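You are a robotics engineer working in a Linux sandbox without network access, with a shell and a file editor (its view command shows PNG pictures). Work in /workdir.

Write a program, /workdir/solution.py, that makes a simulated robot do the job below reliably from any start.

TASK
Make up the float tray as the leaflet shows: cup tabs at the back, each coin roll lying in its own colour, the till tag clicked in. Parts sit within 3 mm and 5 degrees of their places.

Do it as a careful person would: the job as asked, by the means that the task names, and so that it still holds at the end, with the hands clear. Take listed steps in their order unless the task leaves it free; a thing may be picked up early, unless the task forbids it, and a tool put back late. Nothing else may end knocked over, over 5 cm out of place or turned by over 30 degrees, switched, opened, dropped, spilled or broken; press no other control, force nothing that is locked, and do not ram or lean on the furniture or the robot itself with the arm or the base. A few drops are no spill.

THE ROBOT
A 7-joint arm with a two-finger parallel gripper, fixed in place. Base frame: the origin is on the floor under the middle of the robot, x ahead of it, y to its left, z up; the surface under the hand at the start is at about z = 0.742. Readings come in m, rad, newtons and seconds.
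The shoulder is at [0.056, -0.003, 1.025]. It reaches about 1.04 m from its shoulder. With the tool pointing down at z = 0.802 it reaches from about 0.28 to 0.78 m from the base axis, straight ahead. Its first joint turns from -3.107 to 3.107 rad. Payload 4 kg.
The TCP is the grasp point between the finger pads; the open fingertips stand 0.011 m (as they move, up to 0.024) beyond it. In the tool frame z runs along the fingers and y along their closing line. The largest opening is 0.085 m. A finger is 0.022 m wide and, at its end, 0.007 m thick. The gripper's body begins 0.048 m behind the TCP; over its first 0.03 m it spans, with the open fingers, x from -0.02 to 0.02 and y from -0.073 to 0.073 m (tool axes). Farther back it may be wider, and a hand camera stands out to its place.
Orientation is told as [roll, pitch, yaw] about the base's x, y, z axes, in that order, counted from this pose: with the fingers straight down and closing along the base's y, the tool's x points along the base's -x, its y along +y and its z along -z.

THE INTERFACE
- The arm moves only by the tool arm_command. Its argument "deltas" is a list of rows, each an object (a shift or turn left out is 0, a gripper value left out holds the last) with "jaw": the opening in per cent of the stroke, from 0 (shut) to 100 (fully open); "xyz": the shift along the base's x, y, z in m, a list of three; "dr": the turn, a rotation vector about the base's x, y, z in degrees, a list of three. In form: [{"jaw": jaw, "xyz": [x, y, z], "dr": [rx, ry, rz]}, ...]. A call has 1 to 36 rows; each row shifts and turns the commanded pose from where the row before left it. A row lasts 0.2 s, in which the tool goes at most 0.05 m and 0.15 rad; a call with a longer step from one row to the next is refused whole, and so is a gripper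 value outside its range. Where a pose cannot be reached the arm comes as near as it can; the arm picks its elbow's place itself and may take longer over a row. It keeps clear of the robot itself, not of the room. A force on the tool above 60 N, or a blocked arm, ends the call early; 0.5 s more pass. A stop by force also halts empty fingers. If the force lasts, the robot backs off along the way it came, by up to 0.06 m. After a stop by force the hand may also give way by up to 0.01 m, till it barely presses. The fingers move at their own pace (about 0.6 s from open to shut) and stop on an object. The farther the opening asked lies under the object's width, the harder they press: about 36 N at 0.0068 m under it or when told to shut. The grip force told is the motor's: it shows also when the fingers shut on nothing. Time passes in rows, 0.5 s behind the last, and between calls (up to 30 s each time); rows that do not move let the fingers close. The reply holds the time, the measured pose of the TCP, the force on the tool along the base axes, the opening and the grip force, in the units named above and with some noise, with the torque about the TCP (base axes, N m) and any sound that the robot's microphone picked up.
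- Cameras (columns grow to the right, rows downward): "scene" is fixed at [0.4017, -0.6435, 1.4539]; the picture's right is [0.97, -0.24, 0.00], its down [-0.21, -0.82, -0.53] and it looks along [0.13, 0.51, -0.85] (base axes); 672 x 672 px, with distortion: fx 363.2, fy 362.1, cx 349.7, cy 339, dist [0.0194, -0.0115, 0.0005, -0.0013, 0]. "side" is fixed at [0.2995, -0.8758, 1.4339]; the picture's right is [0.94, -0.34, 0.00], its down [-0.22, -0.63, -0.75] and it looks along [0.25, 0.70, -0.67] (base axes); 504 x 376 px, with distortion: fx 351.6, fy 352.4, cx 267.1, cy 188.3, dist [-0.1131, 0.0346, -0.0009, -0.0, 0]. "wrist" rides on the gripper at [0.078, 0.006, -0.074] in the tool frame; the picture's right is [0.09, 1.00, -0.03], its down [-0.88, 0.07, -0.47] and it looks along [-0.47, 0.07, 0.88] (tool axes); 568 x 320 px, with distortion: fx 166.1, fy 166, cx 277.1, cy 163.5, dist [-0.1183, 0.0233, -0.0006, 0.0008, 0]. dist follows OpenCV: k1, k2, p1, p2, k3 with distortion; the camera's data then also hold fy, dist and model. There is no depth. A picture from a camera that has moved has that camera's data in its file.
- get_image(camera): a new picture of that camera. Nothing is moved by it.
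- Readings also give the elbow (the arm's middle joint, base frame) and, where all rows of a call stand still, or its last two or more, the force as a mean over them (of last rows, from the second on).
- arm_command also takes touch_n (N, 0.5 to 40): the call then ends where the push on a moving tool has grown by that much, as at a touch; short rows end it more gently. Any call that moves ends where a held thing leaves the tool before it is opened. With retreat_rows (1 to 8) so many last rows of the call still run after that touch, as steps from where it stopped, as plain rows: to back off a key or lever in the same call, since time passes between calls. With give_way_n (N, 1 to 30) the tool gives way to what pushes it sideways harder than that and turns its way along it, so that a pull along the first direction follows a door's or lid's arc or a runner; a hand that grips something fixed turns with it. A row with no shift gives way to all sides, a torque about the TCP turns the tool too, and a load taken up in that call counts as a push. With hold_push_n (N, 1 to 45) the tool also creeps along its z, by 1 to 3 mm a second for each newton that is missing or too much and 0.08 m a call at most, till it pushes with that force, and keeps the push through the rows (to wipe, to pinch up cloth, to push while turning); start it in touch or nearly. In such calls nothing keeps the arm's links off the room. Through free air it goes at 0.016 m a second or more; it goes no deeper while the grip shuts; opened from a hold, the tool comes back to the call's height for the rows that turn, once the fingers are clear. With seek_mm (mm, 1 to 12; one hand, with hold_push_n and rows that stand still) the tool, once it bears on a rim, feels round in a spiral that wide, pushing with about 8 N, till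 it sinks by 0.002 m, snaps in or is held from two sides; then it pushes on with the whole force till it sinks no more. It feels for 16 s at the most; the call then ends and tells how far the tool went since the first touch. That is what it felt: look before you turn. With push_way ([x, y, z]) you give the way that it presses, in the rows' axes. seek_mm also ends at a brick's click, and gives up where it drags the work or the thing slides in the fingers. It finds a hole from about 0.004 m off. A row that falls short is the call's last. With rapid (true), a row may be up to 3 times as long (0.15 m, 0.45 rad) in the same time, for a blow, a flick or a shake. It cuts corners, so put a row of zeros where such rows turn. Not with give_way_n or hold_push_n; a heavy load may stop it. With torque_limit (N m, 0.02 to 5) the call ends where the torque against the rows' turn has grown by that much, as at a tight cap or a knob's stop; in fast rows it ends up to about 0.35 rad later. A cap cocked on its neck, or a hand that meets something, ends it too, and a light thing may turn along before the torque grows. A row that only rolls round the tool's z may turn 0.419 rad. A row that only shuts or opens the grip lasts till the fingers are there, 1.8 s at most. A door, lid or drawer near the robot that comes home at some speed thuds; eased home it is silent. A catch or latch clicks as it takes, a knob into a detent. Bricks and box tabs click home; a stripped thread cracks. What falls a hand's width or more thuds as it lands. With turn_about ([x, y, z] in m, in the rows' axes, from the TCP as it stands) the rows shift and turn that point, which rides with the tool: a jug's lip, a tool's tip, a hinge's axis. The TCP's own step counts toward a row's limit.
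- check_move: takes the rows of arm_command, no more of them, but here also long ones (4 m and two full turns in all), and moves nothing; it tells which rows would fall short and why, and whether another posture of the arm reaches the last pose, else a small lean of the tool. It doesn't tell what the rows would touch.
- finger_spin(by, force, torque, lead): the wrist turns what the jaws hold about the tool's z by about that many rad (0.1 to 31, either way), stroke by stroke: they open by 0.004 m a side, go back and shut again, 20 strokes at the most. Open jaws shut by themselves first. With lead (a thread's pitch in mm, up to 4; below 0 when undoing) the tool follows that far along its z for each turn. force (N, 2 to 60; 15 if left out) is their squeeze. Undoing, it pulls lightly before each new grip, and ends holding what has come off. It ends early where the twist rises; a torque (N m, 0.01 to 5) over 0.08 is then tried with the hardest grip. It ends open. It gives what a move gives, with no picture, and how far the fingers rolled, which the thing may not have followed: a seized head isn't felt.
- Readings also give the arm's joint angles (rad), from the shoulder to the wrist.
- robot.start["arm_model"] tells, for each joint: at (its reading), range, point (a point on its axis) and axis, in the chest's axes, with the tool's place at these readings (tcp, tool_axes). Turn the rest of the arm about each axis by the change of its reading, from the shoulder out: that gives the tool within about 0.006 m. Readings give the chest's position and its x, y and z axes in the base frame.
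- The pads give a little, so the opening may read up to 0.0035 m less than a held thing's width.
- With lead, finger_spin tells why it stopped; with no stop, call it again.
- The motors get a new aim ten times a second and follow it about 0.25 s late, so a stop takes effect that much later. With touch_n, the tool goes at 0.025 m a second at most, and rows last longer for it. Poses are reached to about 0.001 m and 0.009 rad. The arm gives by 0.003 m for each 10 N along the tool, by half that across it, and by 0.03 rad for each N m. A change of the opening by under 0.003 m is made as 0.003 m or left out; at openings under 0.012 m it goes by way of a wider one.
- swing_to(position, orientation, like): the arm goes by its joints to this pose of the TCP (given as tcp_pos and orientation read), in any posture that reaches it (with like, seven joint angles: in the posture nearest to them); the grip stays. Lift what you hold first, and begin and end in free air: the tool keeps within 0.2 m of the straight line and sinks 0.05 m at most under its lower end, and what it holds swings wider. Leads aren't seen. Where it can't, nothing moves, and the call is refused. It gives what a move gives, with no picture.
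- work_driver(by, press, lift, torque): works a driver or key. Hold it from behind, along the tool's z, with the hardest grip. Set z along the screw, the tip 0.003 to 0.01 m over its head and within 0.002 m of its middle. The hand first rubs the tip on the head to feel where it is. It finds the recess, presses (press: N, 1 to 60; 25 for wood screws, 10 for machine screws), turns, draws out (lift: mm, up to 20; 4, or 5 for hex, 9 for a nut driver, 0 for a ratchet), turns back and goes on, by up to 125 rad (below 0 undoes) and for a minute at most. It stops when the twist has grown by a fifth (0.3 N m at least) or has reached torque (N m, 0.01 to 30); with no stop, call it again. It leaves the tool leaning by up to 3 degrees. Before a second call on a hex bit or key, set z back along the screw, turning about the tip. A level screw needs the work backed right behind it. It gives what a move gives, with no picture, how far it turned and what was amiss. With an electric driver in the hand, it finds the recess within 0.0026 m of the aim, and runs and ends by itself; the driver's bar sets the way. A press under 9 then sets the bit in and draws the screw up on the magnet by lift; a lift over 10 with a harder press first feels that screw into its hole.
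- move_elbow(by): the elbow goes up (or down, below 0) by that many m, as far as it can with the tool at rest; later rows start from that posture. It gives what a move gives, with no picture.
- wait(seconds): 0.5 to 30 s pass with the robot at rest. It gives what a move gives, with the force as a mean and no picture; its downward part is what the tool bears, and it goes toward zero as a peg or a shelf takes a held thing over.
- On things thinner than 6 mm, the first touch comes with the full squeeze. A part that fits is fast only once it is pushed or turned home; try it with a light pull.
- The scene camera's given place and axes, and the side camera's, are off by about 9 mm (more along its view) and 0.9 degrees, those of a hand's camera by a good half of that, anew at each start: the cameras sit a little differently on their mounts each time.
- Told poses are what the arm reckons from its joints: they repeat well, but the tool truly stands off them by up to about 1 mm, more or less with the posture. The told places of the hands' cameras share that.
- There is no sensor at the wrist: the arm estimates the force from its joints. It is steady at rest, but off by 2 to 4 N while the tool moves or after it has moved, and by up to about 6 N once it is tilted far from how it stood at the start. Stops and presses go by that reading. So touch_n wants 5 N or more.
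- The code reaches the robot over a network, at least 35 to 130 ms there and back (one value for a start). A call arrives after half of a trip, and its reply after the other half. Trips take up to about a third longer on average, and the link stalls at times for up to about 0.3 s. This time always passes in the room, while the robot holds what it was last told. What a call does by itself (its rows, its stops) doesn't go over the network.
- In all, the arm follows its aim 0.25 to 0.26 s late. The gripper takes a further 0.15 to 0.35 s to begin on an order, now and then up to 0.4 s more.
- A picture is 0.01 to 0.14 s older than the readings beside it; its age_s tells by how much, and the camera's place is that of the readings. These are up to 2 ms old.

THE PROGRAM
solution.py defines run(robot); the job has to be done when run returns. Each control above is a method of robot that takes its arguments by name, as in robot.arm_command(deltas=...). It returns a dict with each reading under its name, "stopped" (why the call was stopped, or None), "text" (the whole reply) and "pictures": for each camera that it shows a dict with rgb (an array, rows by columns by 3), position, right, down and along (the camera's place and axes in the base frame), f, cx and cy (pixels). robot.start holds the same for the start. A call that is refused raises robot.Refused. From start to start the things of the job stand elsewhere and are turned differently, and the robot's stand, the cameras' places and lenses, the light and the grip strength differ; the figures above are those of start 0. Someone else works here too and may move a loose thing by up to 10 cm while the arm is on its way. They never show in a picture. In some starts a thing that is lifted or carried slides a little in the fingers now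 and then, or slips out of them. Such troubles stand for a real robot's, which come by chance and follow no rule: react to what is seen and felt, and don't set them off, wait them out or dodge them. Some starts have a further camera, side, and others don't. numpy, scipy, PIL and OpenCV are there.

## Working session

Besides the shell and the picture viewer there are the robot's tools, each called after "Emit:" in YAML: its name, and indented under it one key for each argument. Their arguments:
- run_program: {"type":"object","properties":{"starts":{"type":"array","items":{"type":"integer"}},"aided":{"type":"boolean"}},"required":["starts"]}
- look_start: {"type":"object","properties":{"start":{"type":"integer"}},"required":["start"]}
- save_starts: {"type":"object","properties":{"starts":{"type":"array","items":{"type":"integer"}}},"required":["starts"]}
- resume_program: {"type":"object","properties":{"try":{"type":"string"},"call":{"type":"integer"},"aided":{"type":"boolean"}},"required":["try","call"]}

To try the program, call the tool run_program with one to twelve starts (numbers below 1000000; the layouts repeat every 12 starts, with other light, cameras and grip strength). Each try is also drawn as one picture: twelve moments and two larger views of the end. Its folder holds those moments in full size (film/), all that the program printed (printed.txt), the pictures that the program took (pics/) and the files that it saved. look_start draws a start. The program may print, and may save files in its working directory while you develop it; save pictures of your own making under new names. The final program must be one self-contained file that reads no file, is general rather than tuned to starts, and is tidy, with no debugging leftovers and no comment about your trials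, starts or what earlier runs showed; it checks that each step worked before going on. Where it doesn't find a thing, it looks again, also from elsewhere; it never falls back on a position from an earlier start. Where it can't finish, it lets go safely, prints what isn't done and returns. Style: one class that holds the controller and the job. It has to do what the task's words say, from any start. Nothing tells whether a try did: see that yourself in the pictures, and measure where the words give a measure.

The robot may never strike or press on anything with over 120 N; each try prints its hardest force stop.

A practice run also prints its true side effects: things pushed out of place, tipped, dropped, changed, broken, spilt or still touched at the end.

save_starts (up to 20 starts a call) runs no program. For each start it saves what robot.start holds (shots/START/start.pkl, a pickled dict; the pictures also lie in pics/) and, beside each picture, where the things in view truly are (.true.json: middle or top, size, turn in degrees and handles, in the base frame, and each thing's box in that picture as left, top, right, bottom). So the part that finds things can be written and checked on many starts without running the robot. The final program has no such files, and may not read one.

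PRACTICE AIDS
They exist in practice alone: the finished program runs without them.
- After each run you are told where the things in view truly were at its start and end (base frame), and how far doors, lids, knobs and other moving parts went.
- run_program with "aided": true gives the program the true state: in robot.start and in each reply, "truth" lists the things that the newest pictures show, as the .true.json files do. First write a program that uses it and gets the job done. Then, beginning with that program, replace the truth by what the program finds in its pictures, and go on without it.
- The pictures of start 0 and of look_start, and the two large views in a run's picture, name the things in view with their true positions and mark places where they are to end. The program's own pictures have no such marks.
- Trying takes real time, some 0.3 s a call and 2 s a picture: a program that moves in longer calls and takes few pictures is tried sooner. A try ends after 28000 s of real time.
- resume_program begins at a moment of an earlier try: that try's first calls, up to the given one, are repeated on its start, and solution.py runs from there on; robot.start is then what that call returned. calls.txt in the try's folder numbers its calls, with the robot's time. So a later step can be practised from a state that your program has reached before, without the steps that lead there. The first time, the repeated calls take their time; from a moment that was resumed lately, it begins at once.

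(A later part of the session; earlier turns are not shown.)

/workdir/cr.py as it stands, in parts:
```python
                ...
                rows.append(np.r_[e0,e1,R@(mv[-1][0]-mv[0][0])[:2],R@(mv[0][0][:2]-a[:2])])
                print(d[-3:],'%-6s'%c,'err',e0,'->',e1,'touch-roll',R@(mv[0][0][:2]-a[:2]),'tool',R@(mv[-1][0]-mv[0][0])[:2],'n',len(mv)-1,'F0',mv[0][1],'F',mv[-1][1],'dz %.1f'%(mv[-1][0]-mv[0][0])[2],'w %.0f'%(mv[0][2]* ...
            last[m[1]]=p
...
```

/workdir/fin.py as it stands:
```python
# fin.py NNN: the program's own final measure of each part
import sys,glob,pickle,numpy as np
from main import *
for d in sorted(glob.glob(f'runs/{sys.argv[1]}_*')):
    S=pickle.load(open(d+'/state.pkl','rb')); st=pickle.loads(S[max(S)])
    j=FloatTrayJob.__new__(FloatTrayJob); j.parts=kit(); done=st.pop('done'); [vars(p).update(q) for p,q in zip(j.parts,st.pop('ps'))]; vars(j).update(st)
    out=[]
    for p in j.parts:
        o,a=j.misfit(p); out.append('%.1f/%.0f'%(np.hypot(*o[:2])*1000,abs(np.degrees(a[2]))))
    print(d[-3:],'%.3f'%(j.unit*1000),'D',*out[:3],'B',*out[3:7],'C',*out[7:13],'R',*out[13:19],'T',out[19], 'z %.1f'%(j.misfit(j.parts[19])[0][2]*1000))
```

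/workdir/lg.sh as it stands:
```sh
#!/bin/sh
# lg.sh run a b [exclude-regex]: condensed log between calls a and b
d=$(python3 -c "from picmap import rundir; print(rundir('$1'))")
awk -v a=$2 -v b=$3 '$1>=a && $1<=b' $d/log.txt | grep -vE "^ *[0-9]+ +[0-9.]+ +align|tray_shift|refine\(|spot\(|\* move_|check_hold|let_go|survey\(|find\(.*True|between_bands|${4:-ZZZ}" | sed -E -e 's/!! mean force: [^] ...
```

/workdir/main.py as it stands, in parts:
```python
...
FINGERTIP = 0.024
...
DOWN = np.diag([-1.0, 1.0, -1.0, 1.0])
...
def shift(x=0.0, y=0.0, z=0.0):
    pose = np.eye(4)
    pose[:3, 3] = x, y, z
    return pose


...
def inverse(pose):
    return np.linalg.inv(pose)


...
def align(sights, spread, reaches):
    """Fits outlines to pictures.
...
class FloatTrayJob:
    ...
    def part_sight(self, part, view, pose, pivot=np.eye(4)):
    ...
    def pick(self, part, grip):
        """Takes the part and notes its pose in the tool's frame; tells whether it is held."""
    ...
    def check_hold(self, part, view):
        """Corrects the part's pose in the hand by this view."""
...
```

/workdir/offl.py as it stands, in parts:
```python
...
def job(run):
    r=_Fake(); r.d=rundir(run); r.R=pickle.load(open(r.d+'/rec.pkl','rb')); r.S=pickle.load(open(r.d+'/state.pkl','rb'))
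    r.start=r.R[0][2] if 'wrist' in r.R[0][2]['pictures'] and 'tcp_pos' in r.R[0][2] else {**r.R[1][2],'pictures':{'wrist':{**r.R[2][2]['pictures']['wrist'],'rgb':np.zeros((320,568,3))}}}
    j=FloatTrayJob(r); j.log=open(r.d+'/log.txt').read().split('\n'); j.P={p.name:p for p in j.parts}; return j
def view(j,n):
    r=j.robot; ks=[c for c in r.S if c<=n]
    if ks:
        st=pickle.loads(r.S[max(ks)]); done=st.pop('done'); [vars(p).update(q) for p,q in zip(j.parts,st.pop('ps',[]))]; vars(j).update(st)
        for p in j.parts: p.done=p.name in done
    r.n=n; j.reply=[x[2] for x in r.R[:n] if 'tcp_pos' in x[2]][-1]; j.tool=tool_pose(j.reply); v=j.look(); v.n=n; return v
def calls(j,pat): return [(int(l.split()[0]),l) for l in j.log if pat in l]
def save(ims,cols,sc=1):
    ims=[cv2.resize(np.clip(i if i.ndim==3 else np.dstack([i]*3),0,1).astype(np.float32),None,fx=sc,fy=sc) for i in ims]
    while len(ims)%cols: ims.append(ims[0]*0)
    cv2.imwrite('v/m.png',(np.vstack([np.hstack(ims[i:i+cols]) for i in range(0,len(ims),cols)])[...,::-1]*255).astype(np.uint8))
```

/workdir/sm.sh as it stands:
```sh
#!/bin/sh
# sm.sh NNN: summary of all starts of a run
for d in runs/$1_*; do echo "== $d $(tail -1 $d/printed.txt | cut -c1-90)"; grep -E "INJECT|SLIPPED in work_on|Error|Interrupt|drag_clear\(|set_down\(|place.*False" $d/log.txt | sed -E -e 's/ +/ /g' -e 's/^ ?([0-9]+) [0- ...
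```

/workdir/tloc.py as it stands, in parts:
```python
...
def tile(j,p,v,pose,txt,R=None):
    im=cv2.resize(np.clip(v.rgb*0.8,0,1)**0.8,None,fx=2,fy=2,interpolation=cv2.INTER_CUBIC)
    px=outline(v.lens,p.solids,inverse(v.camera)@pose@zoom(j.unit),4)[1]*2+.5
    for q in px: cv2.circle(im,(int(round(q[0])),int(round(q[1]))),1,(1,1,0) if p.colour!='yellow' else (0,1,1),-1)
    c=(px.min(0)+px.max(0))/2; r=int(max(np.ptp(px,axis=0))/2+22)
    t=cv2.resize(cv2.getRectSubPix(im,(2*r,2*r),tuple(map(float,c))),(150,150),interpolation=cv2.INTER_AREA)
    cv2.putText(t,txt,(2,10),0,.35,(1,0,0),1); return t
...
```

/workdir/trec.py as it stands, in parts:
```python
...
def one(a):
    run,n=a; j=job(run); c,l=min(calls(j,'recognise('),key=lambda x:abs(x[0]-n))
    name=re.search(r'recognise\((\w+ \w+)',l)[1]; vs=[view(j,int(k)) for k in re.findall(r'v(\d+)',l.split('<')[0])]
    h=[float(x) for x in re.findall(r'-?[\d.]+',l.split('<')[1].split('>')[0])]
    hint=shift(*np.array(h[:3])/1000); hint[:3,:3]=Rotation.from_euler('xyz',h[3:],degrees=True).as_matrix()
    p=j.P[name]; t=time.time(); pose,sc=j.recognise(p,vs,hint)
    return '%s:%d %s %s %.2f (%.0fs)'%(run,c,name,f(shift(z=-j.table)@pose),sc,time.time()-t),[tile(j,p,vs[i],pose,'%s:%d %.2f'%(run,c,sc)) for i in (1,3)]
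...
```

```bash
cd /workdir; ./sm.sh 020 | grep -v "^$" | cut -c1-330; python3 cr.py 020 | sed -E 's/ +/ /g; s/\[ /[/g; s/ \]/]/g; s/touch-roll/tr/' > v/cr.txt; grep -c . v/cr.txt; cut -c1-10 v/cr.txt | uniq -c | tr -s ' \n' ' '; echo; grep "^128 green" v/cr.txt; tail -2 v/cr.txt
```

```text
== runs/020_start113 The float tray is made up.
217 INJ;220 slip:purple cup;369 INJ;372 slip:orange cup;546 INJ;549 slip:green roll;
 666 1167.7 AUDIT tray off [-0.6022 -0.3442] |
== runs/020_start117 The float tray is made up.
259 INJ;262 slip:purple cup;305 INJ;308 slip:red cup;645 INJ;648 slip:blue roll;
 768 1301.4 AUDIT tray off [-0.1173 -0.4787] |
== runs/020_start123 The float tray is made up.
241 INJ;244 slip:red cup;380 INJ;383 slip:blue cup;728 INJ;731 slip:blue roll;
 879 1489.4 AUDIT tray off [-0.0701  0.4121] |
== runs/020_start124 The float tray is made up.
228 INJ;231 slip:purple cup;336 INJ;339 slip:blue cup;
 710 1173.3 AUDIT tray off [-0.7467  0.4733] |
== runs/020_start126 The float tray is made up.
180 slip:pink bundle;218 slip:pink bundle;247 set_down(pink bundle;311 INJ;314 slip:purple cup;358 INJ;361 slip:red cup;
 791 1342.6 AUDIT tray off [ 0.6144 -0.4044] |
== runs/020_start127 The float tray is made up.
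248 slip:red cup;292 INJ;295 slip:yellow cup;343 INJ;346 slip:green cup;645 INJ;648 slip:blue roll;
 779 1339.8 AUDIT tray off [ 1.4886 -0.0242] |
== runs/020_start128 Not done: green roll, till tag
215 INJ;218 slip:purple cup;329 INJ;332 slip:green cup;378 slip:blue cup;576 INJ;579 slip:green roll;
1035 1739.8 AUDIT tray off [0.8805 0.2214] | greR -0.4 5.1 2 y-0 !!! |
== runs/020_start130 The float tray is made up.
316 INJ;319 slip:green cup;346 INJ;349 slip:blue cup;512 INJ;515 slip:yellow roll;680 INJ;683 slip:till tag;710 set_down(till tag;
 853 1383.9 AUDIT tray off [-1.2047 -0.8248] |
== runs/020_start131 The float tray is made up.
216 INJ;219 slip:purple cup;334 INJ;337 slip:green cup;375 set_down(green cup;515 INJ;518 slip:red roll;694 INJ;697 slip:till tag;732 set_down(till tag;758 set_down(till tag;818 place(till tag);825 set_down(till tag;862 set_down(till tag;888 set_down(till tag;
 935 1578.2 AUDIT tray off [-0.1672 -0.1435] |
== runs/020_start132 The float tray is made up.
259 INJ;262 slip:red cup;317 INJ;320 slip:green cup;413 slip:orange cup;660 INJ;663 slip:blue roll;
 834 1411.2 AUDIT tray off [-0.335  -0.7572] | redR 0.8 2.9 2 y1 !!! |
87
 2 113 red er 1 113 yellow 1 113 blue e 1 117 purple 1 117 red er 1 117 yellow 1 117 green 1 117 orange 2 123 purple 7 123 red er 1 123 yellow 1 123 green 1 123 blue e 2 123 orange 1 124 purple 1 124 red er 1 124 yellow 1 124 green 2 124 blue e 1 124 orange 1 126 purple 1 126 red er 1 126 green 1 126 orange 3 127 purple 1 127 red er 2 127 yellow 1 127 green 1 127 blue e 2 128 red er 1 128 yellow 10 128 green 1 128 blue e 1 128 orange 12 128 green 1 130 purple 1 130 red er 1 130 yellow 1 130 blue e 1 131 purple 1 131 orange 1 132 purple 4 132 red er 1 132 yellow 1 132 blue e 3 132 orange 1 0 [-0.07 - 1 1 [0.64 0. 
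128 green err [-1.1 4.1] -> [0.3 5.4] tr [0.4 0.6] tool [0.9 -4.5] n 1 F0 [-1.3 1. 1.7] F [-0.1 1.5 4.] dz -0.2 w 0 T
128 green err [0.3 5.4] -> [0.7 4.3] tr [-0. -0.1] tool [-0.2 -5.8] n 3 F0 [-0.9 1.4 0.5] F [-0.4 1.1 3.4] dz 0.2 w 0 T
128 green err [0.7 4.3] -> [-0. 3.7] tr [0.1 -0.1] tool [-0.3 -4.1] n 2 F0 [-1.1 0. 3.4] F [0.9 0. 5.] dz 0.2 w 0 T
128 green err [-0. 3.7] -> [1.1 5.] tr [0.3 -0.] tool [0.4 -4.1] n 3 F0 [-1.1 0.1 0.3] F [-1.3 1.1 3.] dz 0.0 w 0 T
128 green err [1.1 5.] -> [-0.7 4.9] tr [0.3 0.8] tool [-1.7 -5.4] n 3 F0 [-1.3 0.2 1.8] F [-0.7 2. 4.2] dz 0.0 w 0 T
128 green err [-0.7 4.9] -> [-1.2 4.9] tr [0.3 0.5] tool [0.4 -4.7] n 2 F0 [-0.2 0.3 0.9] F [-1.5 0. 4.] dz 0.2 w 0 T
128 green err [-1.2 4.9] -> [0.5 4.9] tr [-1.2 -0.6] tool [2.1 -4.6] n 3 F0 [-2.1 0.7 2.] F [-1.6 0.4 5.1] dz 0.2 w 0 T
128 green err [0.5 4.9] -> [0.5 5.2] tr [0.2 0.2] tool [-0.1 -5.] n 3 F0 [0.3 -0.9 1.] F [2.2 0.9 3.4] dz 0.0 w 0 T
128 green err [0.5 5.2] -> [-0. 3.8] tr [0.4 0.5] tool [-0.4 -3.9] n 3 F0 [-1.1 1.9 1.7] F [-0.2 3. 4.8] dz 0.0 w 0 T
128 green err [-0. 3.8] -> [-0. 3.8] tr [-0.4 0.2] tool [0. -3.7] n 1 F0 [-0.7 0.4 0.9] F [-1. -0.1 4.3] dz 0.0 w 0 T
128 green err [-0.1 3.8] -> [0.1 5.4] tr [0.1 -0.] tool [0.3 -3.9] n 1 F0 [-1.5 0.8 0.7] F [-0.9 1.5 3.7] dz 0.0 w 0 T
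128 green err [0.1 5.4] -> [0.4 5.3] tr [0. 0.5] tool [0.1 -5.5] n 3 F0 [-1.4 1. 2.] F [-1.2 1.5 3.6] dz 0.0 w 0 T
128 green err [0.4 5.3] -> [-0.4 6.6] tr [0.1 -0.6] tool [-0.6 -5.7] n 3 F0 [-1. 0.1 0.6] F [0.3 0.6 3.] dz -0.2 w 0 T
128 green err [-0.4 6.6] -> [0.1 5.1] tr [0. 0.6] tool [0.4 -6.2] n 1 F0 [0.2 0.6 1.7] F [-1.6 0.5 4.4] dz -0.1 w 0 T
128 green err [0.1 5.1] -> [0.4 5.4] tr [-0.5 -0.4] tool [-0.1 -5.2] n 3 F0 [-0.4 2.3 0.9] F [-0.4 1.9 3.4] dz 0.1 w 0 T
128 green err [0.4 5.4] -> [-0.2 4.9] tr [0.5 -0.4] tool [0.2 -6.2] n 3 F0 [-0.3 1.5 0.3] F [1.6 0.6 4.4] dz -0.2 w 0 T
128 green err [-0.2 4.9] -> [-0.2 5.3] tr [0. 0.7] tool [0.2 -4.6] n 3 F0 [-0.3 0.8 0.6] F [-0.7 -0.6 3.5] dz 0.2 w 0 T
128 green err [-0.2 5.3] -> [-0.3 5.1] tr [0.4 0.1] tool [0.3 -5.6] n 2 F0 [0. 1. -0.1] F [-1.2 0.7 3.8] dz 0.1 w 0 T
128 green err [-0.3 5.1] -> [-0.5 5.] tr [-0.2 0.] tool [0.2 -5.5] n 2 F0 [-0.3 1.1 2.5] F [0.6 0.9 4.] dz 0.0 w 0 T
128 green err [-0.5 5.] -> [0.7 6.2] tr [-0.7 -0.8] tool [0.7 -5.] n 2 F0 [1. -0.1 2.9] F [0.3 -0.2 5.] dz -0.1 w 0 T
128 green err [0.7 6.2] -> [0.9 4.1] tr [0.5 1.] tool [0.2 -6.2] n 3 F0 [-0.5 1.2 0.9] F [0.1 1.6 3.9] dz 0.2 w 0 T
128 green err [0.9 4.1] -> [0.7 4.6] tr [0.3 -0.3] tool [-0.8 -4.8] n 3 F0 [-0.1 1. 1.8] F [0.8 -0.3 3.8] dz 0.0 w 0 T
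0 [-0.07 -0.5 -0.03] 0.5669359168841582 0.6164494503465188
1 [0.64 0.02 0.36] 1.6179344996711056 2.406961964778606
```

```bash
cd /workdir && grep -v "^128 green" v/cr.txt | sed -E 's/ F0 \[[^]]*\]//; s/ n [0-9]//; s/ err//' | head -64; python3 fin.py 020 | grep -E "^(132|123|127|130)"
```

```text
113 red [0.2 4.] -> [-0.1 -2.3] tr [0.3 -0.3] tool [0.2 -2.6] F [-0.7 4.4 7.9] dz -0.2 w 20 -
113 red [-0.1 -2.3] -> [-0.8 0.] tr [0.8 -0.] tool [-0.2 1.7] F [0.9 -3. 5.5] dz 0.1 w 19 T
113 yellow [0.2 1.5] -> [-0.4 0.2] tr [-0.5 0.1] tool [0.6 -0.8] F [0.7 3.7 7.9] dz -0.7 w 22 -
113 blue [1.7 -0.] -> [0.5 0.5] tr [-0.7 0.8] tool [-2.7 -0.1] F [2.3 -0.4 3.2] dz -0.9 w 20 T
117 purple [0.7 -2.2] -> [-1.6 -0.3] tr [1.3 -0.7] tool [-1. 2.4] F [-0.8 -2.6 5.2] dz -0.3 w 22 T
117 red [-0.9 2.9] -> [-0.2 0.1] tr [0.6 0.2] tool [1.1 -2.6] F [1.1 0.8 4.3] dz 0.0 w 18 T
117 yellow [-0.6 2.4] -> [-0.2 0.1] tr [0.3 0.1] tool [0.3 -2.4] F [0.1 1.3 5.4] dz -0.5 w 22 T
117 green [-1. 5.2] -> [-0.2 0.1] tr [0.6 -0.1] tool [1.4 -5.3] F [-1.6 1.7 4.4] dz -0.4 w 16 T
117 orange [0.1 2.1] -> [-1.1 -0.3] tr [0.8 0.2] tool [-0. -2.9] F [-0.1 -0.6 4.8] dz -0.3 w 21 T
123 purple [3.4 -2.3] -> [0. -1.] tr [-0.1 -0.7] tool [-4. 2.4] F [-0.1 -2.5 4.] dz -0.5 w 23 T
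123 purple [0. -1.] -> [-0.2 0.2] tr [-0.1 0.6] tool [-0.2 1.9] F [0.2 -4. 2.3] dz -0.6 w 23 T
123 red [2.3 -4.7] -> [-0.3 1.5] tr [-0.1 -0.3] tool [-3.1 6.8] F [0.1 -2.5 1.8] dz -0.9 w 18 T
123 red [-0.3 1.5] -> [-1.4 0.] tr [0.7 -0.3] tool [0.2 -1.4] F [-1.1 0.4 4.6] dz -0.5 w 19 T
123 red [-1.4 0.] -> [0.4 -0.6] tr [-0.4 0.1] tool [1.8 -1.1] F [-0.2 -0.5 3.3] dz -0.3 w 18 T
123 red [0.4 -0.6] -> [-1. 2.2] tr [-0.1 -0.5] tool [-1. 2.9] F [-1.1 -2.9 3.6] dz 0.0 w 18 T
123 red [-1. 2.2] -> [-0.6 0.3] tr [0. 0.1] tool [0.9 -1.] F [-1.2 -0.4 5.] dz 0.1 w 19 T
123 red [-0.6 0.3] -> [0.3 -1.3] tr [0.2 0.2] tool [1.1 -1.9] F [-1.4 -1. 4.] dz -0.3 w 18 T
123 red [0.3 -1.3] -> [-0.9 0.2] tr [0.2 1.1] tool [-0.7 2.3] F [-1. -2.6 4.3] dz -0.5 w 19 T
123 yellow [2.1 -0.6] -> [-0.2 -0.5] tr [-0.7 0.1] tool [-2. 0.2] F [0.8 -0.9 3.6] dz -0.3 w 22 T
123 green [1.8 -1.9] -> [-0.2 -0.3] tr [-0.3 0.1] tool [-2.1 2.1] F [0.2 -2.2 3.6] dz -0.8 w 18 T
123 blue [1.5 1.3] -> [-0.3 0.5] tr [0.4 -0.8] tool [-2.3 -0.9] F [-1.3 -0.9 4.7] dz -0.5 w 20 T
123 orange [1.7 1.3] -> [-1.4 -2.5] tr [0.9 0.4] tool [-2.2 -1.3] F [0. -1.1 4.8] dz 0.0 w 21 T
123 orange [-1.4 -2.5] -> [0.5 -0.1] tr [0.3 -0.] tool [1.6 2.1] F [-1.4 -3.4 8.7] dz -0.5 w 22 -
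124 purple [2.5 -1.1] -> [0.2 -1.] tr [0.3 0.] tool [-2.2 0.2] F [1.8 -0.1 6.9] dz -0.6 w 22 -
124 red [1.5 -0.3] -> [-0.6 -0.1] tr [0.2 0.2] tool [-1.1 0.1] F [0.7 0.2 4.5] dz -0.3 w 18 T
124 yellow [0.5 0.6] -> [0.1 -0.6] tr [0.1 -1.3] tool [-0.4 0.5] F [-2.5 1.3 7.8] dz -0.7 w 21 -
124 green [1.4 -0.1] -> [-0.5 -0.3] tr [0.1 0.1] tool [-1.1 -0.2] F [0.5 0.4 2.9] dz -0.3 w 16 T
124 blue [2.4 1.9] -> [-1.2 -0.7] tr [0.5 -0.6] tool [-2.4 -1.9] F [0.5 2.8 7.8] dz -0.5 w 19 -
124 blue [-1.2 -0.7] -> [0.3 -1.1] tr [0.5 -0.4] tool [-0.1 0.6] F [-0.3 -2.3 3.7] dz -0.3 w 18 T
124 orange [1.5 -1.2] -> [-0.6 -0.] tr [0.2 -0.5] tool [-1.3 1.2] F [2.9 -0.6 7.3] dz -0.7 w 19 -
126 purple [0.7 -1.9] -> [-0.1 -0.4] tr [0.8 1.1] tool [-0. 1.6] F [0. -1.4 4.6] dz -0.2 w 23 T
126 red [-4.7 -0.4] -> [0.7 -0.8] tr [-0.3 0.] tool [4.9 0.2] F [1. 0.2 3.7] dz -0.4 w 19 T
126 green [-1.3 -0.7] -> [0.3 -0.2] tr [0.4 -0.2] tool [1.5 0.6] F [-1.3 -0.5 6.4] dz -0.4 w 18 T
126 orange [-2.6 0.2] -> [-0.2 0.] tr [0.4 0.2] tool [2.3 -0.5] F [-3.2 -0.1 9.2] dz -0.4 w 22 -
127 purple [-1. 4.4] -> [-0.3 2.2] tr [0.1 0.3] tool [0.7 -2.4] F [0.5 0.9 5.9] dz 0.1 w 17 -
127 purple [-0.3 2.2] -> [-0.1 1.1] tr [0.5 1.] tool [0.8 -2.5] F [0. 2.6 8.2] dz 0.2 w 19 -
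127 purple [-0.1 1.1] -> [-0.1 0.1] tr [0.7 1.] tool [0.2 -1.1] F [2. 1.3 6.] dz -0.6 w 22 -
127 red [-1.5 -1.] -> [0.2 0.] tr [-0.4 0.4] tool [3.4 1.1] F [1.5 -3. 3.9] dz -0.6 w 18 -
127 yellow [-2.4 -0.7] -> [0.1 -1.4] tr [0.6 0.1] tool [2.9 -0.1] F [-0.8 -2.9 5.8] dz -1.1 w 21 -
127 yellow [0.1 -1.4] -> [0.1 -0.7] tr [0.6 0.6] tool [0.5 0.6] F [-1.1 -3.6 6.3] dz -0.2 w 20 -
127 green [-0.2 -0.5] -> [-0.4 0.7] tr [0.9 0.5] tool [-0.2 0.9] F [2.1 -3.5 6.8] dz -0.6 w 16 -
127 blue [-1.5 -0.8] -> [0.7 -0.2] tr [0.3 0.7] tool [2.5 0.8] F [1.6 -2.9 6.3] dz -0.3 w 18 -
128 red [-0. -1.6] -> [-0.3 1.5] tr [-0.2 0.] tool [0.6 1.3] F [-0.7 -0.1 3.7] dz -0.1 w 16 T
128 red [-0.3 1.5] -> [-0.9 -1.1] tr [0.2 -0.1] tool [0.4 -1.1] F [0. -0.6 4.] dz -0.1 w 16 T
128 yellow [-1.2 2.4] -> [0.3 -0.] tr [-0.4 -0.1] tool [2.3 -2.2] F [0. 3.5 7.1] dz -0.4 w 19 -
128 blue [-0.4 2.1] -> [0.9 0.3] tr [0.6 0.6] tool [0.9 -2.2] F [-1.1 1.8 4.] dz -0.7 w 16 T
128 orange [-1.4 -1.5] -> [-0.6 -0.4] tr [0.4 -0.6] tool [1.2 1.9] F [-1.2 -1.4 5.9] dz -0.2 w 17 T
130 purple [-0.3 -2.8] -> [-0.1 0.1] tr [-0.2 -0.2] tool [-0.1 3.4] F [-0.1 -1.7 3.9] dz -0.2 w 23 T
130 red [1.9 0.6] -> [-0.2 0.7] tr [0.3 0.1] tool [-1.6 -0.9] F [1.8 1.7 5.6] dz 0.0 w 19 T
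130 yellow [1. 3.5] -> [0. 0.8] tr [0.7 -1.2] tool [-1.3 -3.4] F [-1.9 2.1 4.2] dz -0.5 w 21 T
130 blue [1.8 -0.] -> [-0.3 0.2] tr [0. 0.4] tool [-1.8 -0.1] F [1.6 0.2 5.2] dz -0.3 w 20 T
131 purple [1.6 1.7] -> [-0.4 0.1] tr [1. 0.3] tool [-1.9 -1.9] F [0.9 1. 2.5] dz -0.1 w 22 T
131 orange [2.5 0.] -> [-0.1 -0.2] tr [0.3 -0.3] tool [-2.8 0.3] F [-0.6 -1.9 3.1] dz -0.3 w 21 T
132 purple [3.2 -1.4] -> [0.6 0.1] tr [0.1 0.4] tool [-3.1 2.] F [0.3 -0.2 3.3] dz -0.6 w 22 T
132 red [0.4 -0.6] -> [0.1 0.] tr [0.2 0.3] tool [0.1 1.7] F [-0.8 -0.4 4.8] dz -0.4 w 18 T
132 red [0.1 0.] -> [-2.5 -2.4] tr [1. 0.7] tool [-1.5 -1.] F [1.6 1.5 5.] dz -0.2 w 18 T
132 red [-2.5 -2.4] -> [0.2 -1.2] tr [-0.1 0.2] tool [2.7 2.2] F [-4.3 0.6 5.5] dz -0.4 w 18 T
132 red [0.2 -1.2] -> [0.6 0.4] tr [0.6 0.4] tool [0.3 0.8] F [-0.6 -0.6 7.8] dz -0.2 w 19 -
132 yellow [0.6 -1.4] -> [-0.6 -0.] tr [-0.2 -0.1] tool [-0.6 2.] F [0.2 -0.9 6.2] dz -0.3 w 21 T
132 blue [3.7 -1.2] -> [0.3 -0.5] tr [-0.5 0.4] tool [-3.6 1.4] F [1.4 -1.7 4.7] dz -0.3 w 19 T
132 orange [0.6 -3.4] -> [-1.2 -0.] tr [0.1 0.6] tool [-1. 3.5] F [-0.2 -1.8 5.2] dz 0.0 w 18 T
132 orange [-1.2 -0.] -> [-0. -2.7] tr [0.1 0.] tool [1.2 -1.1] F [-3. 2. 5.8] dz -0.5 w 20 T
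132 orange [-0. -2.7] -> [0. -0.1] tr [0.7 0.7] tool [0.3 2.4] F [-2.1 0. 7.1] dz -0.6 w 20 T
0 [-0.07 -0.5 -0.03] 0.5669359168841582 0.6164494503465188
123 1.071 D 1.2/0 0.1/0 0.3/0 B 0.2/0 0.7/0 0.5/0 0.3/1 C 2.0/0 2.4/0 0.3/1 0.6/0 1.1/1 0.2/1 R 0.6/2 0.9/2 1.1/0 0.7/1 0.1/2 0.6/1 T 1.1/0 z -0.3
127 1.005 D 1.6/0 1.0/0 0.7/0 B 0.3/0 1.4/0 1.2/0 1.2/0 C 2.6/0 0.7/2 0.6/0 0.8/1 1.6/1 0.9/1 R 0.8/2 0.7/2 0.8/0 0.1/1 1.4/1 0.7/3 T 0.6/0 z -0.6
130 1.056 D 0.5/0 0.2/0 0.1/0 B 1.4/0 1.7/0 2.1/0 1.2/0 C 1.1/0 1.1/0 1.0/0 0.9/1 1.4/0 1.5/0 R 0.6/0 0.9/0 1.4/1 1.2/0 1.1/0 1.7/1 T 0.8/0 z -0.5
132 1.017 D 2.1/0 1.1/0 0.9/0 B 0.9/1 1.5/0 1.7/0 0.8/0 C 1.7/0 2.1/1 0.7/1 0.9/0 0.8/1 0.7/1 R 0.8/1 1.8/0 0.6/4 1.3/2 1.9/1 0.4/2 T 0.4/0 z 1.8
```

```bash
cd /workdir && W=150 ./lg.sh 020_131 697 935 "\* arm_c \[15\]|\* arm_c \[\]|follow_tray|locate\(|work_on" | head -90
```

```text
697 SLIPPED in place(till tag) <470.4 -179.1 832.5|0.2 -0.3 18.0>
709 recognise(till tag v700.. <470.4 -179.1 832.5|0.2 -0.3 18.0>) -> [<374.3 -238.2 736.7|-8.7 90 0.0> 0.5287] 
719 recognise(till tag v711.. <374.3 -238.2 736.7|-8.7 90 0.0>) -> [<373.9 -238.1 736.7|-10.4 90 0.0> 0.5028] 
719 plan(till tag) -> {entry=<-21.3 0 27.4|0 -75.0 180.0> final=<-21.3 0 27.4|0 -75.0 180.0> shut=0.03389 opening=0.05089 effort=0 rest=<525.0 314.0 7
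723 * arm_c [7] p=[0.4002, -0.2328, 0.7585] F=[0.4, 0.1, -0.9] w=0.0511 g=0.1 
725 pick(till tag) -> True 
730 * arm_c [7] p=[0.5264, 0.2872, 0.7584] F=[0.0, -1.1, 1.1] w=0.0378 g=22.7 
732 set_down(till tag <525.0 314.0 736.7|86.0 90 0.0>) -> None 
743 recognise(till tag v735.. <524.4 313.9 736.7|85.7 90 0.0>) -> [<524.8 314.5 736.7|-6.0 90 -91.8> 0.6493] 
743 plan(till tag) -> {entry=<-20.3 0 42.9|0 -45.0 -0.0> final=<-20.3 0 42.9|0 -45.0 -0.0> shut=0.03389 opening=0.05089 effort=0 rest=<525.0 314.0 732
748 * arm_c [7] p=[0.5292, 0.2721, 0.7572] F=[0.8, 0.1, -1.5] w=0.0511 g=0.1 
750 pick(till tag) -> True 
756 * arm_c [7] p=[0.524, 0.335, 0.7771] F=[-1.2, -0.3, 4.1] w=0.0378 g=23.0 
758 set_down(till tag <525.0 314.0 732.5|0 0 -86.0>) -> None 
769 recognise(till tag v761.. <525.5 314.1 732.5|0.1 -0.4 -86.2>) -> [<526.6 315.1 732.5|0 0 90.4> 0.3405] 
769 plan(till tag) -> {entry=<0 0 58.7|0 0 180.0> final=<0 0 58.7|0 0 180.0> opening=0.05089 shut=0 effort=0 rest=None} 
774 * arm_c [7] p=[0.5269, 0.3152, 0.7914] F=[-0.2, 0.2, -2.1] w=0.0507 g=0 
776 pick(till tag) -> True 
781 * arm_c [7] p=[0.4328, -0.0461, 0.8114] F=[-0.7, -0.7, -0.9] w=0.0382 g=58.8 TOUCH
781 lower_in(till tag 0.02737 <0 0 0.0|0 0 0.0>) -> 0.01423 
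786 spot_tray(v786) -> [<541.0 -78.3 732.5|0 0 15.0> 0.001057] 
786 refind_tray() -> None 
789 * arm_c [7] p=[0.4323, -0.0462, 0.8114] F=[0.2, -0.6, -1.7] w=0.0378 g=59.5 TOUCH
789 lower_in(till tag 0.02737 <0 0 0.0|0 0 0.0>) -> 0.01424 
793 * arm_c [7] p=[0.4333, -0.0467, 0.8114] F=[-2.2, 1.0, -0.2] w=0.0378 g=59.1 TOUCH
793 lower_in(till tag 0.02737 <1.4 0.4 0.0|0 0 0.0>) -> 0.01424 
798 * arm_c [7] p=[0.4327, -0.0463, 0.8111] F=[0.7, 1.4, -0.3] w=0.0378 g=59.4 TOUCH
798 lower_in(till tag 0.02737 <-1.4 -0.4 0.0|0 0 0.0>) -> 0.01394 
803 * arm_c [7] p=[0.4324, -0.0451, 0.811] F=[1.0, 0.5, 0.7] w=0.0378 g=59.3 TOUCH
803 lower_in(till tag 0.02737 <-0.4 1.4 0.0|0 0 0.0>) -> 0.01384 
808 * arm_c [7] p=[0.4327, -0.0468, 0.8113] F=[-1.9, -0.3, -0.1] w=0.0378 g=59.7 TOUCH
808 lower_in(till tag 0.02737 <0.4 -1.4 0.0|0 0 0.0>) -> 0.01414 
813 * arm_c [7] p=[0.4358, -0.0457, 0.8146] F=[-1.6, -1.1, -0.4] w=0.0378 g=58.5 TOUCH
813 lower_in(till tag 0.02737 <3.4 0.9 0.0|0 0 0.0>) -> 0.01744 
817 * arm_c [7] p=[0.4299, -0.0471, 0.8143] F=[-0.5, 0.1, -1.2] w=0.0378 g=58.8 TOUCH
817 lower_in(till tag 0.02737 <-3.4 -0.9 0.0|0 0 0.0>) -> 0.01714 
818 place(till tag) -> False 
818 way_back(till tag <526.6 315.1 732.5|0 0 90.4>) -> <669.9 -462.9 740.9|0 0 22.1> 
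823 * arm_c [7] p=[0.6693, -0.4618, 0.816] F=[0.4, 0.4, 0.0] w=0.0378 g=59.1 TOUCH
825 set_down(till tag <669.9 -462.9 740.9|0 0 22.1>) -> None 
837 recognise(till tag v828.. <674.6 -466.8 757.6|-6.5 -4.1 22.4>) -> [<589.4 -500.9 736.7|-20.9 90 0.0> 0.667] 
847 recognise(till tag v839.. <589.4 -500.9 736.7|-20.9 90 0.0>) -> [<589.8 -501.2 736.7|-22.1 90 0.0> 0.6113] 
847 plan(till tag) -> {entry=<-21.3 0 27.4|0 75.0 -0.0> final=<-21.3 0 27.4|0 75.0 -0.0> shut=0.03389 opening=0.05089 effort=0 rest=<525.0 314.0 736.7
852 * arm_c [7] p=[0.6151, -0.4903, 0.758] F=[0.0, -0.9, -0.2] w=0.0511 g=0.2 
854 pick(till tag) -> True 
860 * arm_c [7] p=[0.5136, 0.2893, 0.7584] F=[-0.6, -0.1, 2.2] w=0.0378 g=23.0 
862 set_down(till tag <525.0 314.0 736.7|116.0 90 0.0>) -> None 
873 recognise(till tag v865.. <525.7 314.0 736.7|180 89.8 64.0>) -> [<526.2 315.5 736.7|114.6 90 0.0> 0.5872] 
873 plan(till tag) -> {entry=<-20.3 0 42.9|0 -45.0 -0.0> final=<-20.3 0 42.9|0 -45.0 -0.0> shut=0.03389 opening=0.05089 effort=0 rest=<525.0 314.0 732
878 * arm_c [7] p=[0.5091, 0.2763, 0.7558] F=[0.4, 0.7, -1.5] w=0.0511 g=0.1 
880 pick(till tag) -> True 
886 * arm_c [7] p=[0.5244, 0.3351, 0.7768] F=[-2.1, -0.1, 2.6] w=0.0378 g=22.2 
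888 set_down(till tag <525.0 314.0 732.5|0 0 -86.0>) -> None 
899 recognise(till tag v891.. <525.8 314.2 732.5|-0.1 -0.1 -86.0>) -> [<526.6 315.8 732.5|0 0 93.0> 0.4244] 
899 plan(till tag) -> {entry=<0 0 58.7|0 0 180.0> final=<0 0 58.7|0 0 180.0> opening=0.05089 shut=0 effort=0 rest=None} 
904 * arm_c [7] p=[0.5253, 0.3161, 0.7912] F=[-1.1, -0.4, -1.6] w=0.0507 g=0.1 
906 pick(till tag) -> True 
913 * arm_c [7] p=[0.4327, -0.0456, 0.8041] F=[0.0, -0.7, -1.1] w=0.0378 g=59.7 
914 * arm_c [7] p=[0.4328, -0.0457, 0.7979] F=[0.0, -1.6, 0.7] w=0.0378 g=59.1 TOUCH
914 lower_in(till tag 0.02737 <0 0 0.0|0 0 0.0>) -> 0.0009488 
915 * arm_c [12 [0 0 -1]] p=[0.4327, -0.0453, 0.7968] F=[-2.9, -0.4, 11.5] w=0.0378 g=60 / heard: snap
916 * arm_c [2 [0 0 -1]] p=[0.4328, -0.0454, 0.7968] F=[-1.3, -0.3, 2.7] w=0.0378 g=59.8 
916 press_home(till tag) -> None 
918 place(till tag) -> True 
918 fit(till tag False) -> None 
918 fit(till tag False) -> None 
921 see_seat(purple roll) -> True 
921 fit(purple roll True) -> None 
923 see_seat(red roll) -> True 
923 fit(red roll True) -> None 
925 see_seat(yellow roll) -> True 
925 fit(yellow roll True) -> None 
927 see_seat(green roll) -> True 
927 fit(green roll True) -> None 
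929 see_seat(blue roll) -> True 
929 fit(blue roll True) -> None 
931 see_seat(orange roll) -> True 
931 fit(orange roll True) -> None 
931 review([purple roll red roll yellow roll green roll blue roll orange roll]) -> None 
931 make_up_tray() -> None 
932 clear_hand() -> None 
935 AUDIT tray off [-0.1672 -0.1435] | teaB -0.3 0.7 1 y-0 | broB 0.4 -0.5 1 y-0 | vioB -1.5 0.4 1 y-0 | purC -0.2 -0.3 1 y-0 | redC -0.2 0.7 1 y-0 | 
935 cpu 121
```

```bash
cd /workdir && cat picmap.py | head -30; grep -E "^ *(7[0-9][0-9]|8[0-9][0-9]|9[01][0-9]) .*(recognise|check_hold)" runs/020_start131/log.txt | sed -E 's/ +/ /g' | cut -c1-90; sed -n 1,40p tloc.py | cut -c1-220
```

```text
import glob,pickle,os,functools
def rundir(run): return os.path.abspath(sorted(glob.glob(f'/workdir/runs/{run}')+glob.glob(f'/workdir/runs/{run}_*')+glob.glob('/workdir/runs/'+run.replace('_','_start')))[0])
@functools.lru_cache(None)
def picmap(d):
    R=pickle.load(open(d+'/rec.pkl','rb'))
    fs=[f for f in glob.glob(d+'/pics/*.png')]
    fs=sorted(fs,key=lambda f:int(os.path.basename(f).split('_')[0]))
    idx=[i for i,(n,k,r) in enumerate(R) if n=='get_image']
    return dict(zip(idx,fs[len(fs)-len(idx):]))
 709 1186.1 recognise(till tag [v700 v702 v704 v706 v709] <470.4 -179.1 832.5|0.2 -0.3 18.
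 719 1201.3 recognise(till tag [v711 v713 v715 v717 v719] <374.3 -238.2 736.7|-8.7 90.0 0.
 743 1248.2 recognise(till tag [v735 v737 v739 v741 v743] <524.4 313.9 736.7|85.7 90.0 0.0
 769 1299.4 recognise(till tag [v761 v763 v765 v767 v769] <525.5 314.1 732.5|0.1 -0.4 -86.
 779 1321.0 check_hold(till tag v779) -> None 
 783 1326.2 check_hold(till tag v783) -> None 
 791 1337.5 check_hold(till tag v791) -> None 
 795 1342.4 check_hold(till tag v795) -> None 
 800 1349.0 check_hold(till tag v800) -> None 
 805 1355.6 check_hold(till tag v805) -> None 
 810 1362.1 check_hold(till tag v810) -> None 
 815 1368.3 check_hold(till tag v815) -> None 
 837 1402.6 recognise(till tag [v828 v830 v833 v835 v837] <674.6 -466.8 757.6|-6.5 -4.1 22
 847 1416.4 recognise(till tag [v839 v841 v843 v845 v847] <589.4 -500.9 736.7|-20.9 90.0 0
 873 1471.3 recognise(till tag [v865 v867 v869 v871 v873] <525.7 314.0 736.7|180.0 89.8 64
 899 1522.3 recognise(till tag [v891 v893 v895 v897 v899] <525.8 314.2 732.5|-0.1 -0.1 -86
 910 1545.5 check_hold(till tag v910) -> None 
import sys,time,re,warnings; warnings.simplefilter('ignore')
from offl import *
from multiprocessing import Pool
cv2.setNumThreads(1)
def f(a):
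    e=Rotation.from_matrix(a[:3,:3]).as_euler('xyz',degrees=True); return '<%.0f %.0f %.0f|%.0f %.0f %.0f>'%(*a[:3,3]*1000,*e)
def tile(j,p,v,pose,txt,R=None):
    im=cv2.resize(np.clip(v.rgb*0.8,0,1)**0.8,None,fx=2,fy=2,interpolation=cv2.INTER_CUBIC)
    px=outline(v.lens,p.solids,inverse(v.camera)@pose@zoom(j.unit),4)[1]*2+.5
    for q in px: cv2.circle(im,(int(round(q[0])),int(round(q[1]))),1,(1,1,0) if p.colour!='yellow' else (0,1,1),-1)
    c=(px.min(0)+px.max(0))/2; r=int(max(np.ptp(px,axis=0))/2+22)
    t=cv2.resize(cv2.getRectSubPix(im,(2*r,2*r),tuple(map(float,c))),(150,150),interpolation=cv2.INTER_AREA)
    cv2.putText(t,txt,(2,10),0,.35,(1,0,0),1); return t
def one(a):
    s,k=a
    j=job(f'011_{s}'); D=pickle.load(open(j.robot.d+'/drops.pkl','rb')); d=D[k]
    c=f'{j.robot.d}/stock.pkl'
    if not os.path.exists(c):
        j.overview=[view(j,n) for n in D[0]['overview']]; j.take_stock(); pickle.dump([(p.pose,p.home) for p in j.parts],open(c,'wb'))
    for p,(a,b) in zip(j.parts,pickle.load(open(c,'rb'))): p.pose,p.home=a,b
    vs=[view(j,n) for n in d['views']]
    homes=[p.home for p in j.parts[:3]]
    for p in j.parts[:3]:
        L=calls(j,' pick('+p.name)
        xy=np.array([float(x) for x in L[0][1].split('<')[1].split()[:2]])/1000 if L else homes[0][:2,3]
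        p.home=p.pose=homes.pop(int(np.argmin([np.linalg.norm(h[:2,3]-xy) for h in homes])))
    for p in j.parts:
        p.done=p.name in d['done']
        if p.done: p.pose=j.goal_of(p); p.loose=True
        elif p.name in [x['name'] for x in D[:k+1]]: p.pose=None; p.loose=True
    p=j.P[d['name']]; t=time.time(); j.follow_tray(vs[0]); pose=j.recognise(p,vs,d['at'])[0]; sc=j.debug
    if os.environ.get('M'):
        out=[]
        for v in [vs[int(i)] for i in os.environ['M']]:
            c=tuple(map(float,project(v.lens,apply(inverse(v.camera),[*d['at'][:2,3],j.table+.02])))); r=int(v.lens.f[0]*.6)
            for im in (np.clip(v.rgb*.75,0,1),np.dstack([(v.votes+1)/2]*3)): out.append(cv2.resize(cv2.getRectSubPix(np.float32(im),(2*r,2*r),c),(160,160)))
        cv2.putText(out[0],'%d,%d'%(s,k),(2,12),0,.45,(1,0,0),1)
        return str(sc)+'\n'+' '.join(f(shift(z=-j.table)@q@shift(z=p.size[2]/2*j.unit)) for q in j.propose(p,vs,d['at'][:2,3])[:5]),out
    q=pose if pose is not None else at_height(d['at'],j.table)
    return '%d,%d %s %s ctr %s best %.2f(%d) %s'%(s,k,p.name,pose is not None and f(shift(z=-j.table)@pose),np.round(apply(q,[0,0,p.size[2]/2*j.unit]),3),max(sc),np.argmax(sc),getattr(j,'shares','')),[tile(j,p,vs[i],q,'%
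```

```bash
cd /workdir && cat > tt.py <<'E'
from tloc import *
j=job('020_131'); p=j.P['till tag']
def P(*h):
    a=shift(*np.array(h[:3])/1000); a[:3,:3]=Rotation.from_euler('xyz',h[3:],degrees=True).as_matrix(); return a
T=[]
for ns,pose in (((711,715),P(373.9,-238.1,736.7,-10.4,90,0)),((735,739),P(524.8,314.5,736.7,-6,90,-91.8)),((763,767),P(526.6,315.1,732.5,0,0,90.4)),((839,843),P(589.8,-501.2,736.7,-22.1,90,0)),((865,869),P(526.2,315.5,736.7,114.6,90,0)),((893,897),P(526.6,315.8,732.5,0,0,93))):
    T+=[tile(j,p,view(j,n),pose,str(n)) for n in ns]
for n in (779,783,795,815,910):
    v=view(j,n); T.append(tile(j,p,v,v.tool@inverse(shift(z=0.0587)@DOWN),str(n)))
T.append(T[-1]); save(T,6)
E
python3 tt.py
```

```text
(no output)
```

View /workdir/v/m.png

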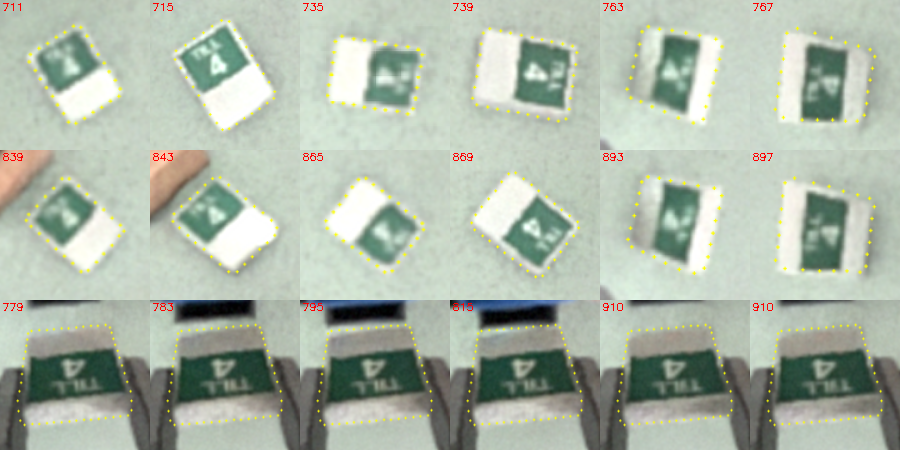

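```bash
cd /workdir && cat > tt2.py <<'E'
from tloc import *
np.set_printoptions(precision=1,suppress=True,linewidth=200)
import glob
for run in ['020_131','020_130']+['019_%d'%s for s in range(112,124)]:
    j=job(run); p=j.P['till tag']
    for c,l in calls(j,'check_hold(till'):
        pk=[x for x in calls(j,' pick(till') if x[0]<c][-1][1]
        h=[float(x) for x in re.findall(r'-?[\d.]+',pk.split('held=<')[1].split('>')[0])]
        held=shift(*np.array(h[:3])/1000); held[:3,:3]=Rotation.from_euler('xyz',h[3:],degrees=True).as_matrix(); held=held@DOWN
        v=view(j,c); pivot=inverse(held)@shift(z=FINGERTIP-0.006); s=j.part_sight(p,v,v.tool@held,pivot); o=''
        for sp in ([5e-4,5e-4,1e-4,1e-4,1e-3,0.004],[5e-4,5e-4,1e-4,1e-4,1e-3,0.04],[1e-3,5e-4,1e-3,1e-2,4e-2,0.04]):
            x,sh,n=align([s],sp,[8,5,3,2]); o+=' | %s %s %.2f'%(x[:3]*1000,np.degrees(x[3:]),sh)
        print(run,c,re.sub(' +',' ',o))
E
python3 tt2.py
```

```text
020_131 779  | [-0.7 0.2 -0. ] [ 0. -0. -0.] 0.58 | [-0.9 0.2 -0. ] [ 0. -0. -1.5] 0.69 | [-0.6 0.2 -0.5] [ 0. -0.5 -2. ] 0.79
020_131 783  | [-0.8 0.2 -0. ] [ 0. -0. -0.] 0.67 | [-0.9 0.2 -0. ] [ 0. -0. -1.6] 0.79 | [-0.7 0.2 -0.5] [ 0. -0.6 -1.8] 0.74
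020_131 791  | [-0.8 0.2 -0. ] [ 0. -0. -0.] 0.65 | [-0.9 0.3 -0. ] [-0. -0. -1.4] 0.74 | [-0.7 0.2 -0.5] [ 0. -0.8 -1.7] 0.81
020_131 795  | [-0.8 0.2 -0. ] [ 0. -0. -0.] 0.60 | [-0.9 0.2 -0. ] [-0. -0. -1.4] 0.79 | [-0.6 0.2 -0.5] [ 0. -0.7 -1.9] 0.76
020_131 800  | [-0.8 0.1 -0. ] [ 0. -0. -0.] 0.63 | [-0.9 0.2 -0. ] [ 0. -0. -1.3] 0.74 | [-0.7 0.1 -0.5] [ 0. -0.7 -1.7] 0.76
020_131 805  | [-0.8 0.1 -0. ] [ 0. -0. -0.] 0.67 | [-0.9 0.2 -0. ] [ 0. -0. -1.4] 0.81 | [-0.7 0.1 -0.5] [ 0. -0.8 -1.7] 0.81
020_131 810  | [-0.8 0.1 -0. ] [ 0. -0. -0.] 0.60 | [-0.9 0.2 -0. ] [ 0. -0. -1.6] 0.83 | [-0.7 0.2 -0.5] [ 0. -0.8 -1.9] 0.76
020_131 815  | [-0.9 0.2 -0. ] [ 0. -0. -0.] 0.58 | [-0.9 0.2 -0. ] [-0. -0. -1.4] 0.77 | [-0.7 0.2 -0.5] [ 0. -0.7 -1.7] 0.83
020_131 910  | [-1.2 0.2 -0. ] [-0. -0. -0.] 0.81 | [-1.2 0.3 -0. ] [-0. -0. -0.4] 0.72 | [-0.9 0.1 -0.6] [-0. -0.6 -0.6] 0.79
020_130 816  | [-0.2 -0.1 -0. ] [ 0. -0. 0.] 0.11 | [-0.3 -0.1 -0. ] [ 0. -0. 0.] 0.11 | [-1.3 0. -1.1] [ 0. -0.4 -0.8] 1.00
020_130 820  | [-0.3 -0. -0. ] [-0. -0. 0.] 0.11 | [-0.3 -0. -0. ] [-0. -0. 0.4] 0.11 | [-1.3 0. -1.1] [ 0. -0.3 -0.6] 0.97
020_130 829  | [-0.4 -0.1 -0. ] [ 0. -0. 0.] 0.11 | [-0.5 -0.1 -0. ] [0. 0. 0.] 0.11 | [-1.3 0. -1.1] [ 0. -0.5 -0.4] 0.90
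019_112 690  | [0.8 0.1 0. ] [-0. 0. -0.] 0.91 | [0.7 0.1 0. ] [-0. 0. 0.2] 0.78 | [0.5 0.1 0.6] [-0. -0.4 -0.3] 0.91
019_113 702  | [-0.6 -0.1 -0. ] [ 0. 0. -0.] 0.72 | [-0.7 -0.1 -0. ] [ 0. -0. -0.3] 0.74 | [-0.5 -0. -0.2] [ 0. -0.1 -0.4] 0.79
019_114 653  | [-0.4 0. -0. ] [-0. -0. 0.] 1.00 | [-0.4 -0. -0. ] [-0. -0. 0.8] 0.94 | [-0.3 -0. -0.3] [-0. 0. 0.8] 0.91
019_115 637  | [-0.5 -0. -0. ] [ 0. 0. -0.] 0.96 | [-0.5 -0. -0. ] [ 0. 0. -0.6] 0.89 | [-0.4 -0. -0.3] [ 0. 0.6 -0.4] 1.00
019_116 704  | [0.2 0. 0. ] [-0. -0. 0.] 0.56 | [0.3 0. 0. ] [-0. -0. 1.3] 0.61 | [0.3 0. 0.3] [-0. -1.2 0.4] 0.75
019_117 724  | [-0.1 0.1 -0. ] [-0. 0. 0.] 0.85 | [-0.1 0. -0. ] [-0. 0. 0.8] 0.88 | [-0.1 -0.1 -0. ] [-0. 0.3 0.9] 0.91
019_118 617  | [0.6 0.1 0. ] [-0. -0. 0.] 0.86 | [0.6 0. 0. ] [-0. -0. 0.2] 0.80 | [0.4 0.1 0.5] [-0.1 -0.2 0.4] 0.94
019_119 581  | [0.2 0.1 0. ] [-0. -0. -0.] 0.87 | [0.2 0.1 0. ] [-0. 0. 0.3] 0.84 | [ 0.1 -0. 0.2] [-0. -0.1 0.3] 0.82
019_120 598  | [-0.9 -0.2 -0. ] [-0. -0. 0.] 0.68 | [-0.9 -0.2 -0. ] [ 0. -0. 0.5] 0.63 | [-0.8 -0.2 -0.6] [ 0.1 0.2 -1.1] 0.80
019_121 719  | [-0.8 0. -0. ] [ 0. -0. -0.] 0.76 | [-0.8 0.1 -0. ] [-0. -0. -0.9] 0.86 | [-0.7 0.1 -0.3] [-0. -0.7 -0.7] 0.64
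019_122 668  | [-0.4 0.1 -0. ] [ 0. -0. -0.] 0.74 | [-0.3 0. -0. ] [ 0. -0. -0.8] 0.73 | [-0.3 0. -0.1] [ 0. -0.4 -0.6] 0.73
019_123 662  | [-0.8 -0.1 -0. ] [ 0. -0. -0.] 0.57 | [-0.9 0.1 -0. ] [-0. -0. 0.4] 0.72 | [-0.9 0.1 -0.6] [-0. -0.9 -0.2] 0.76
```

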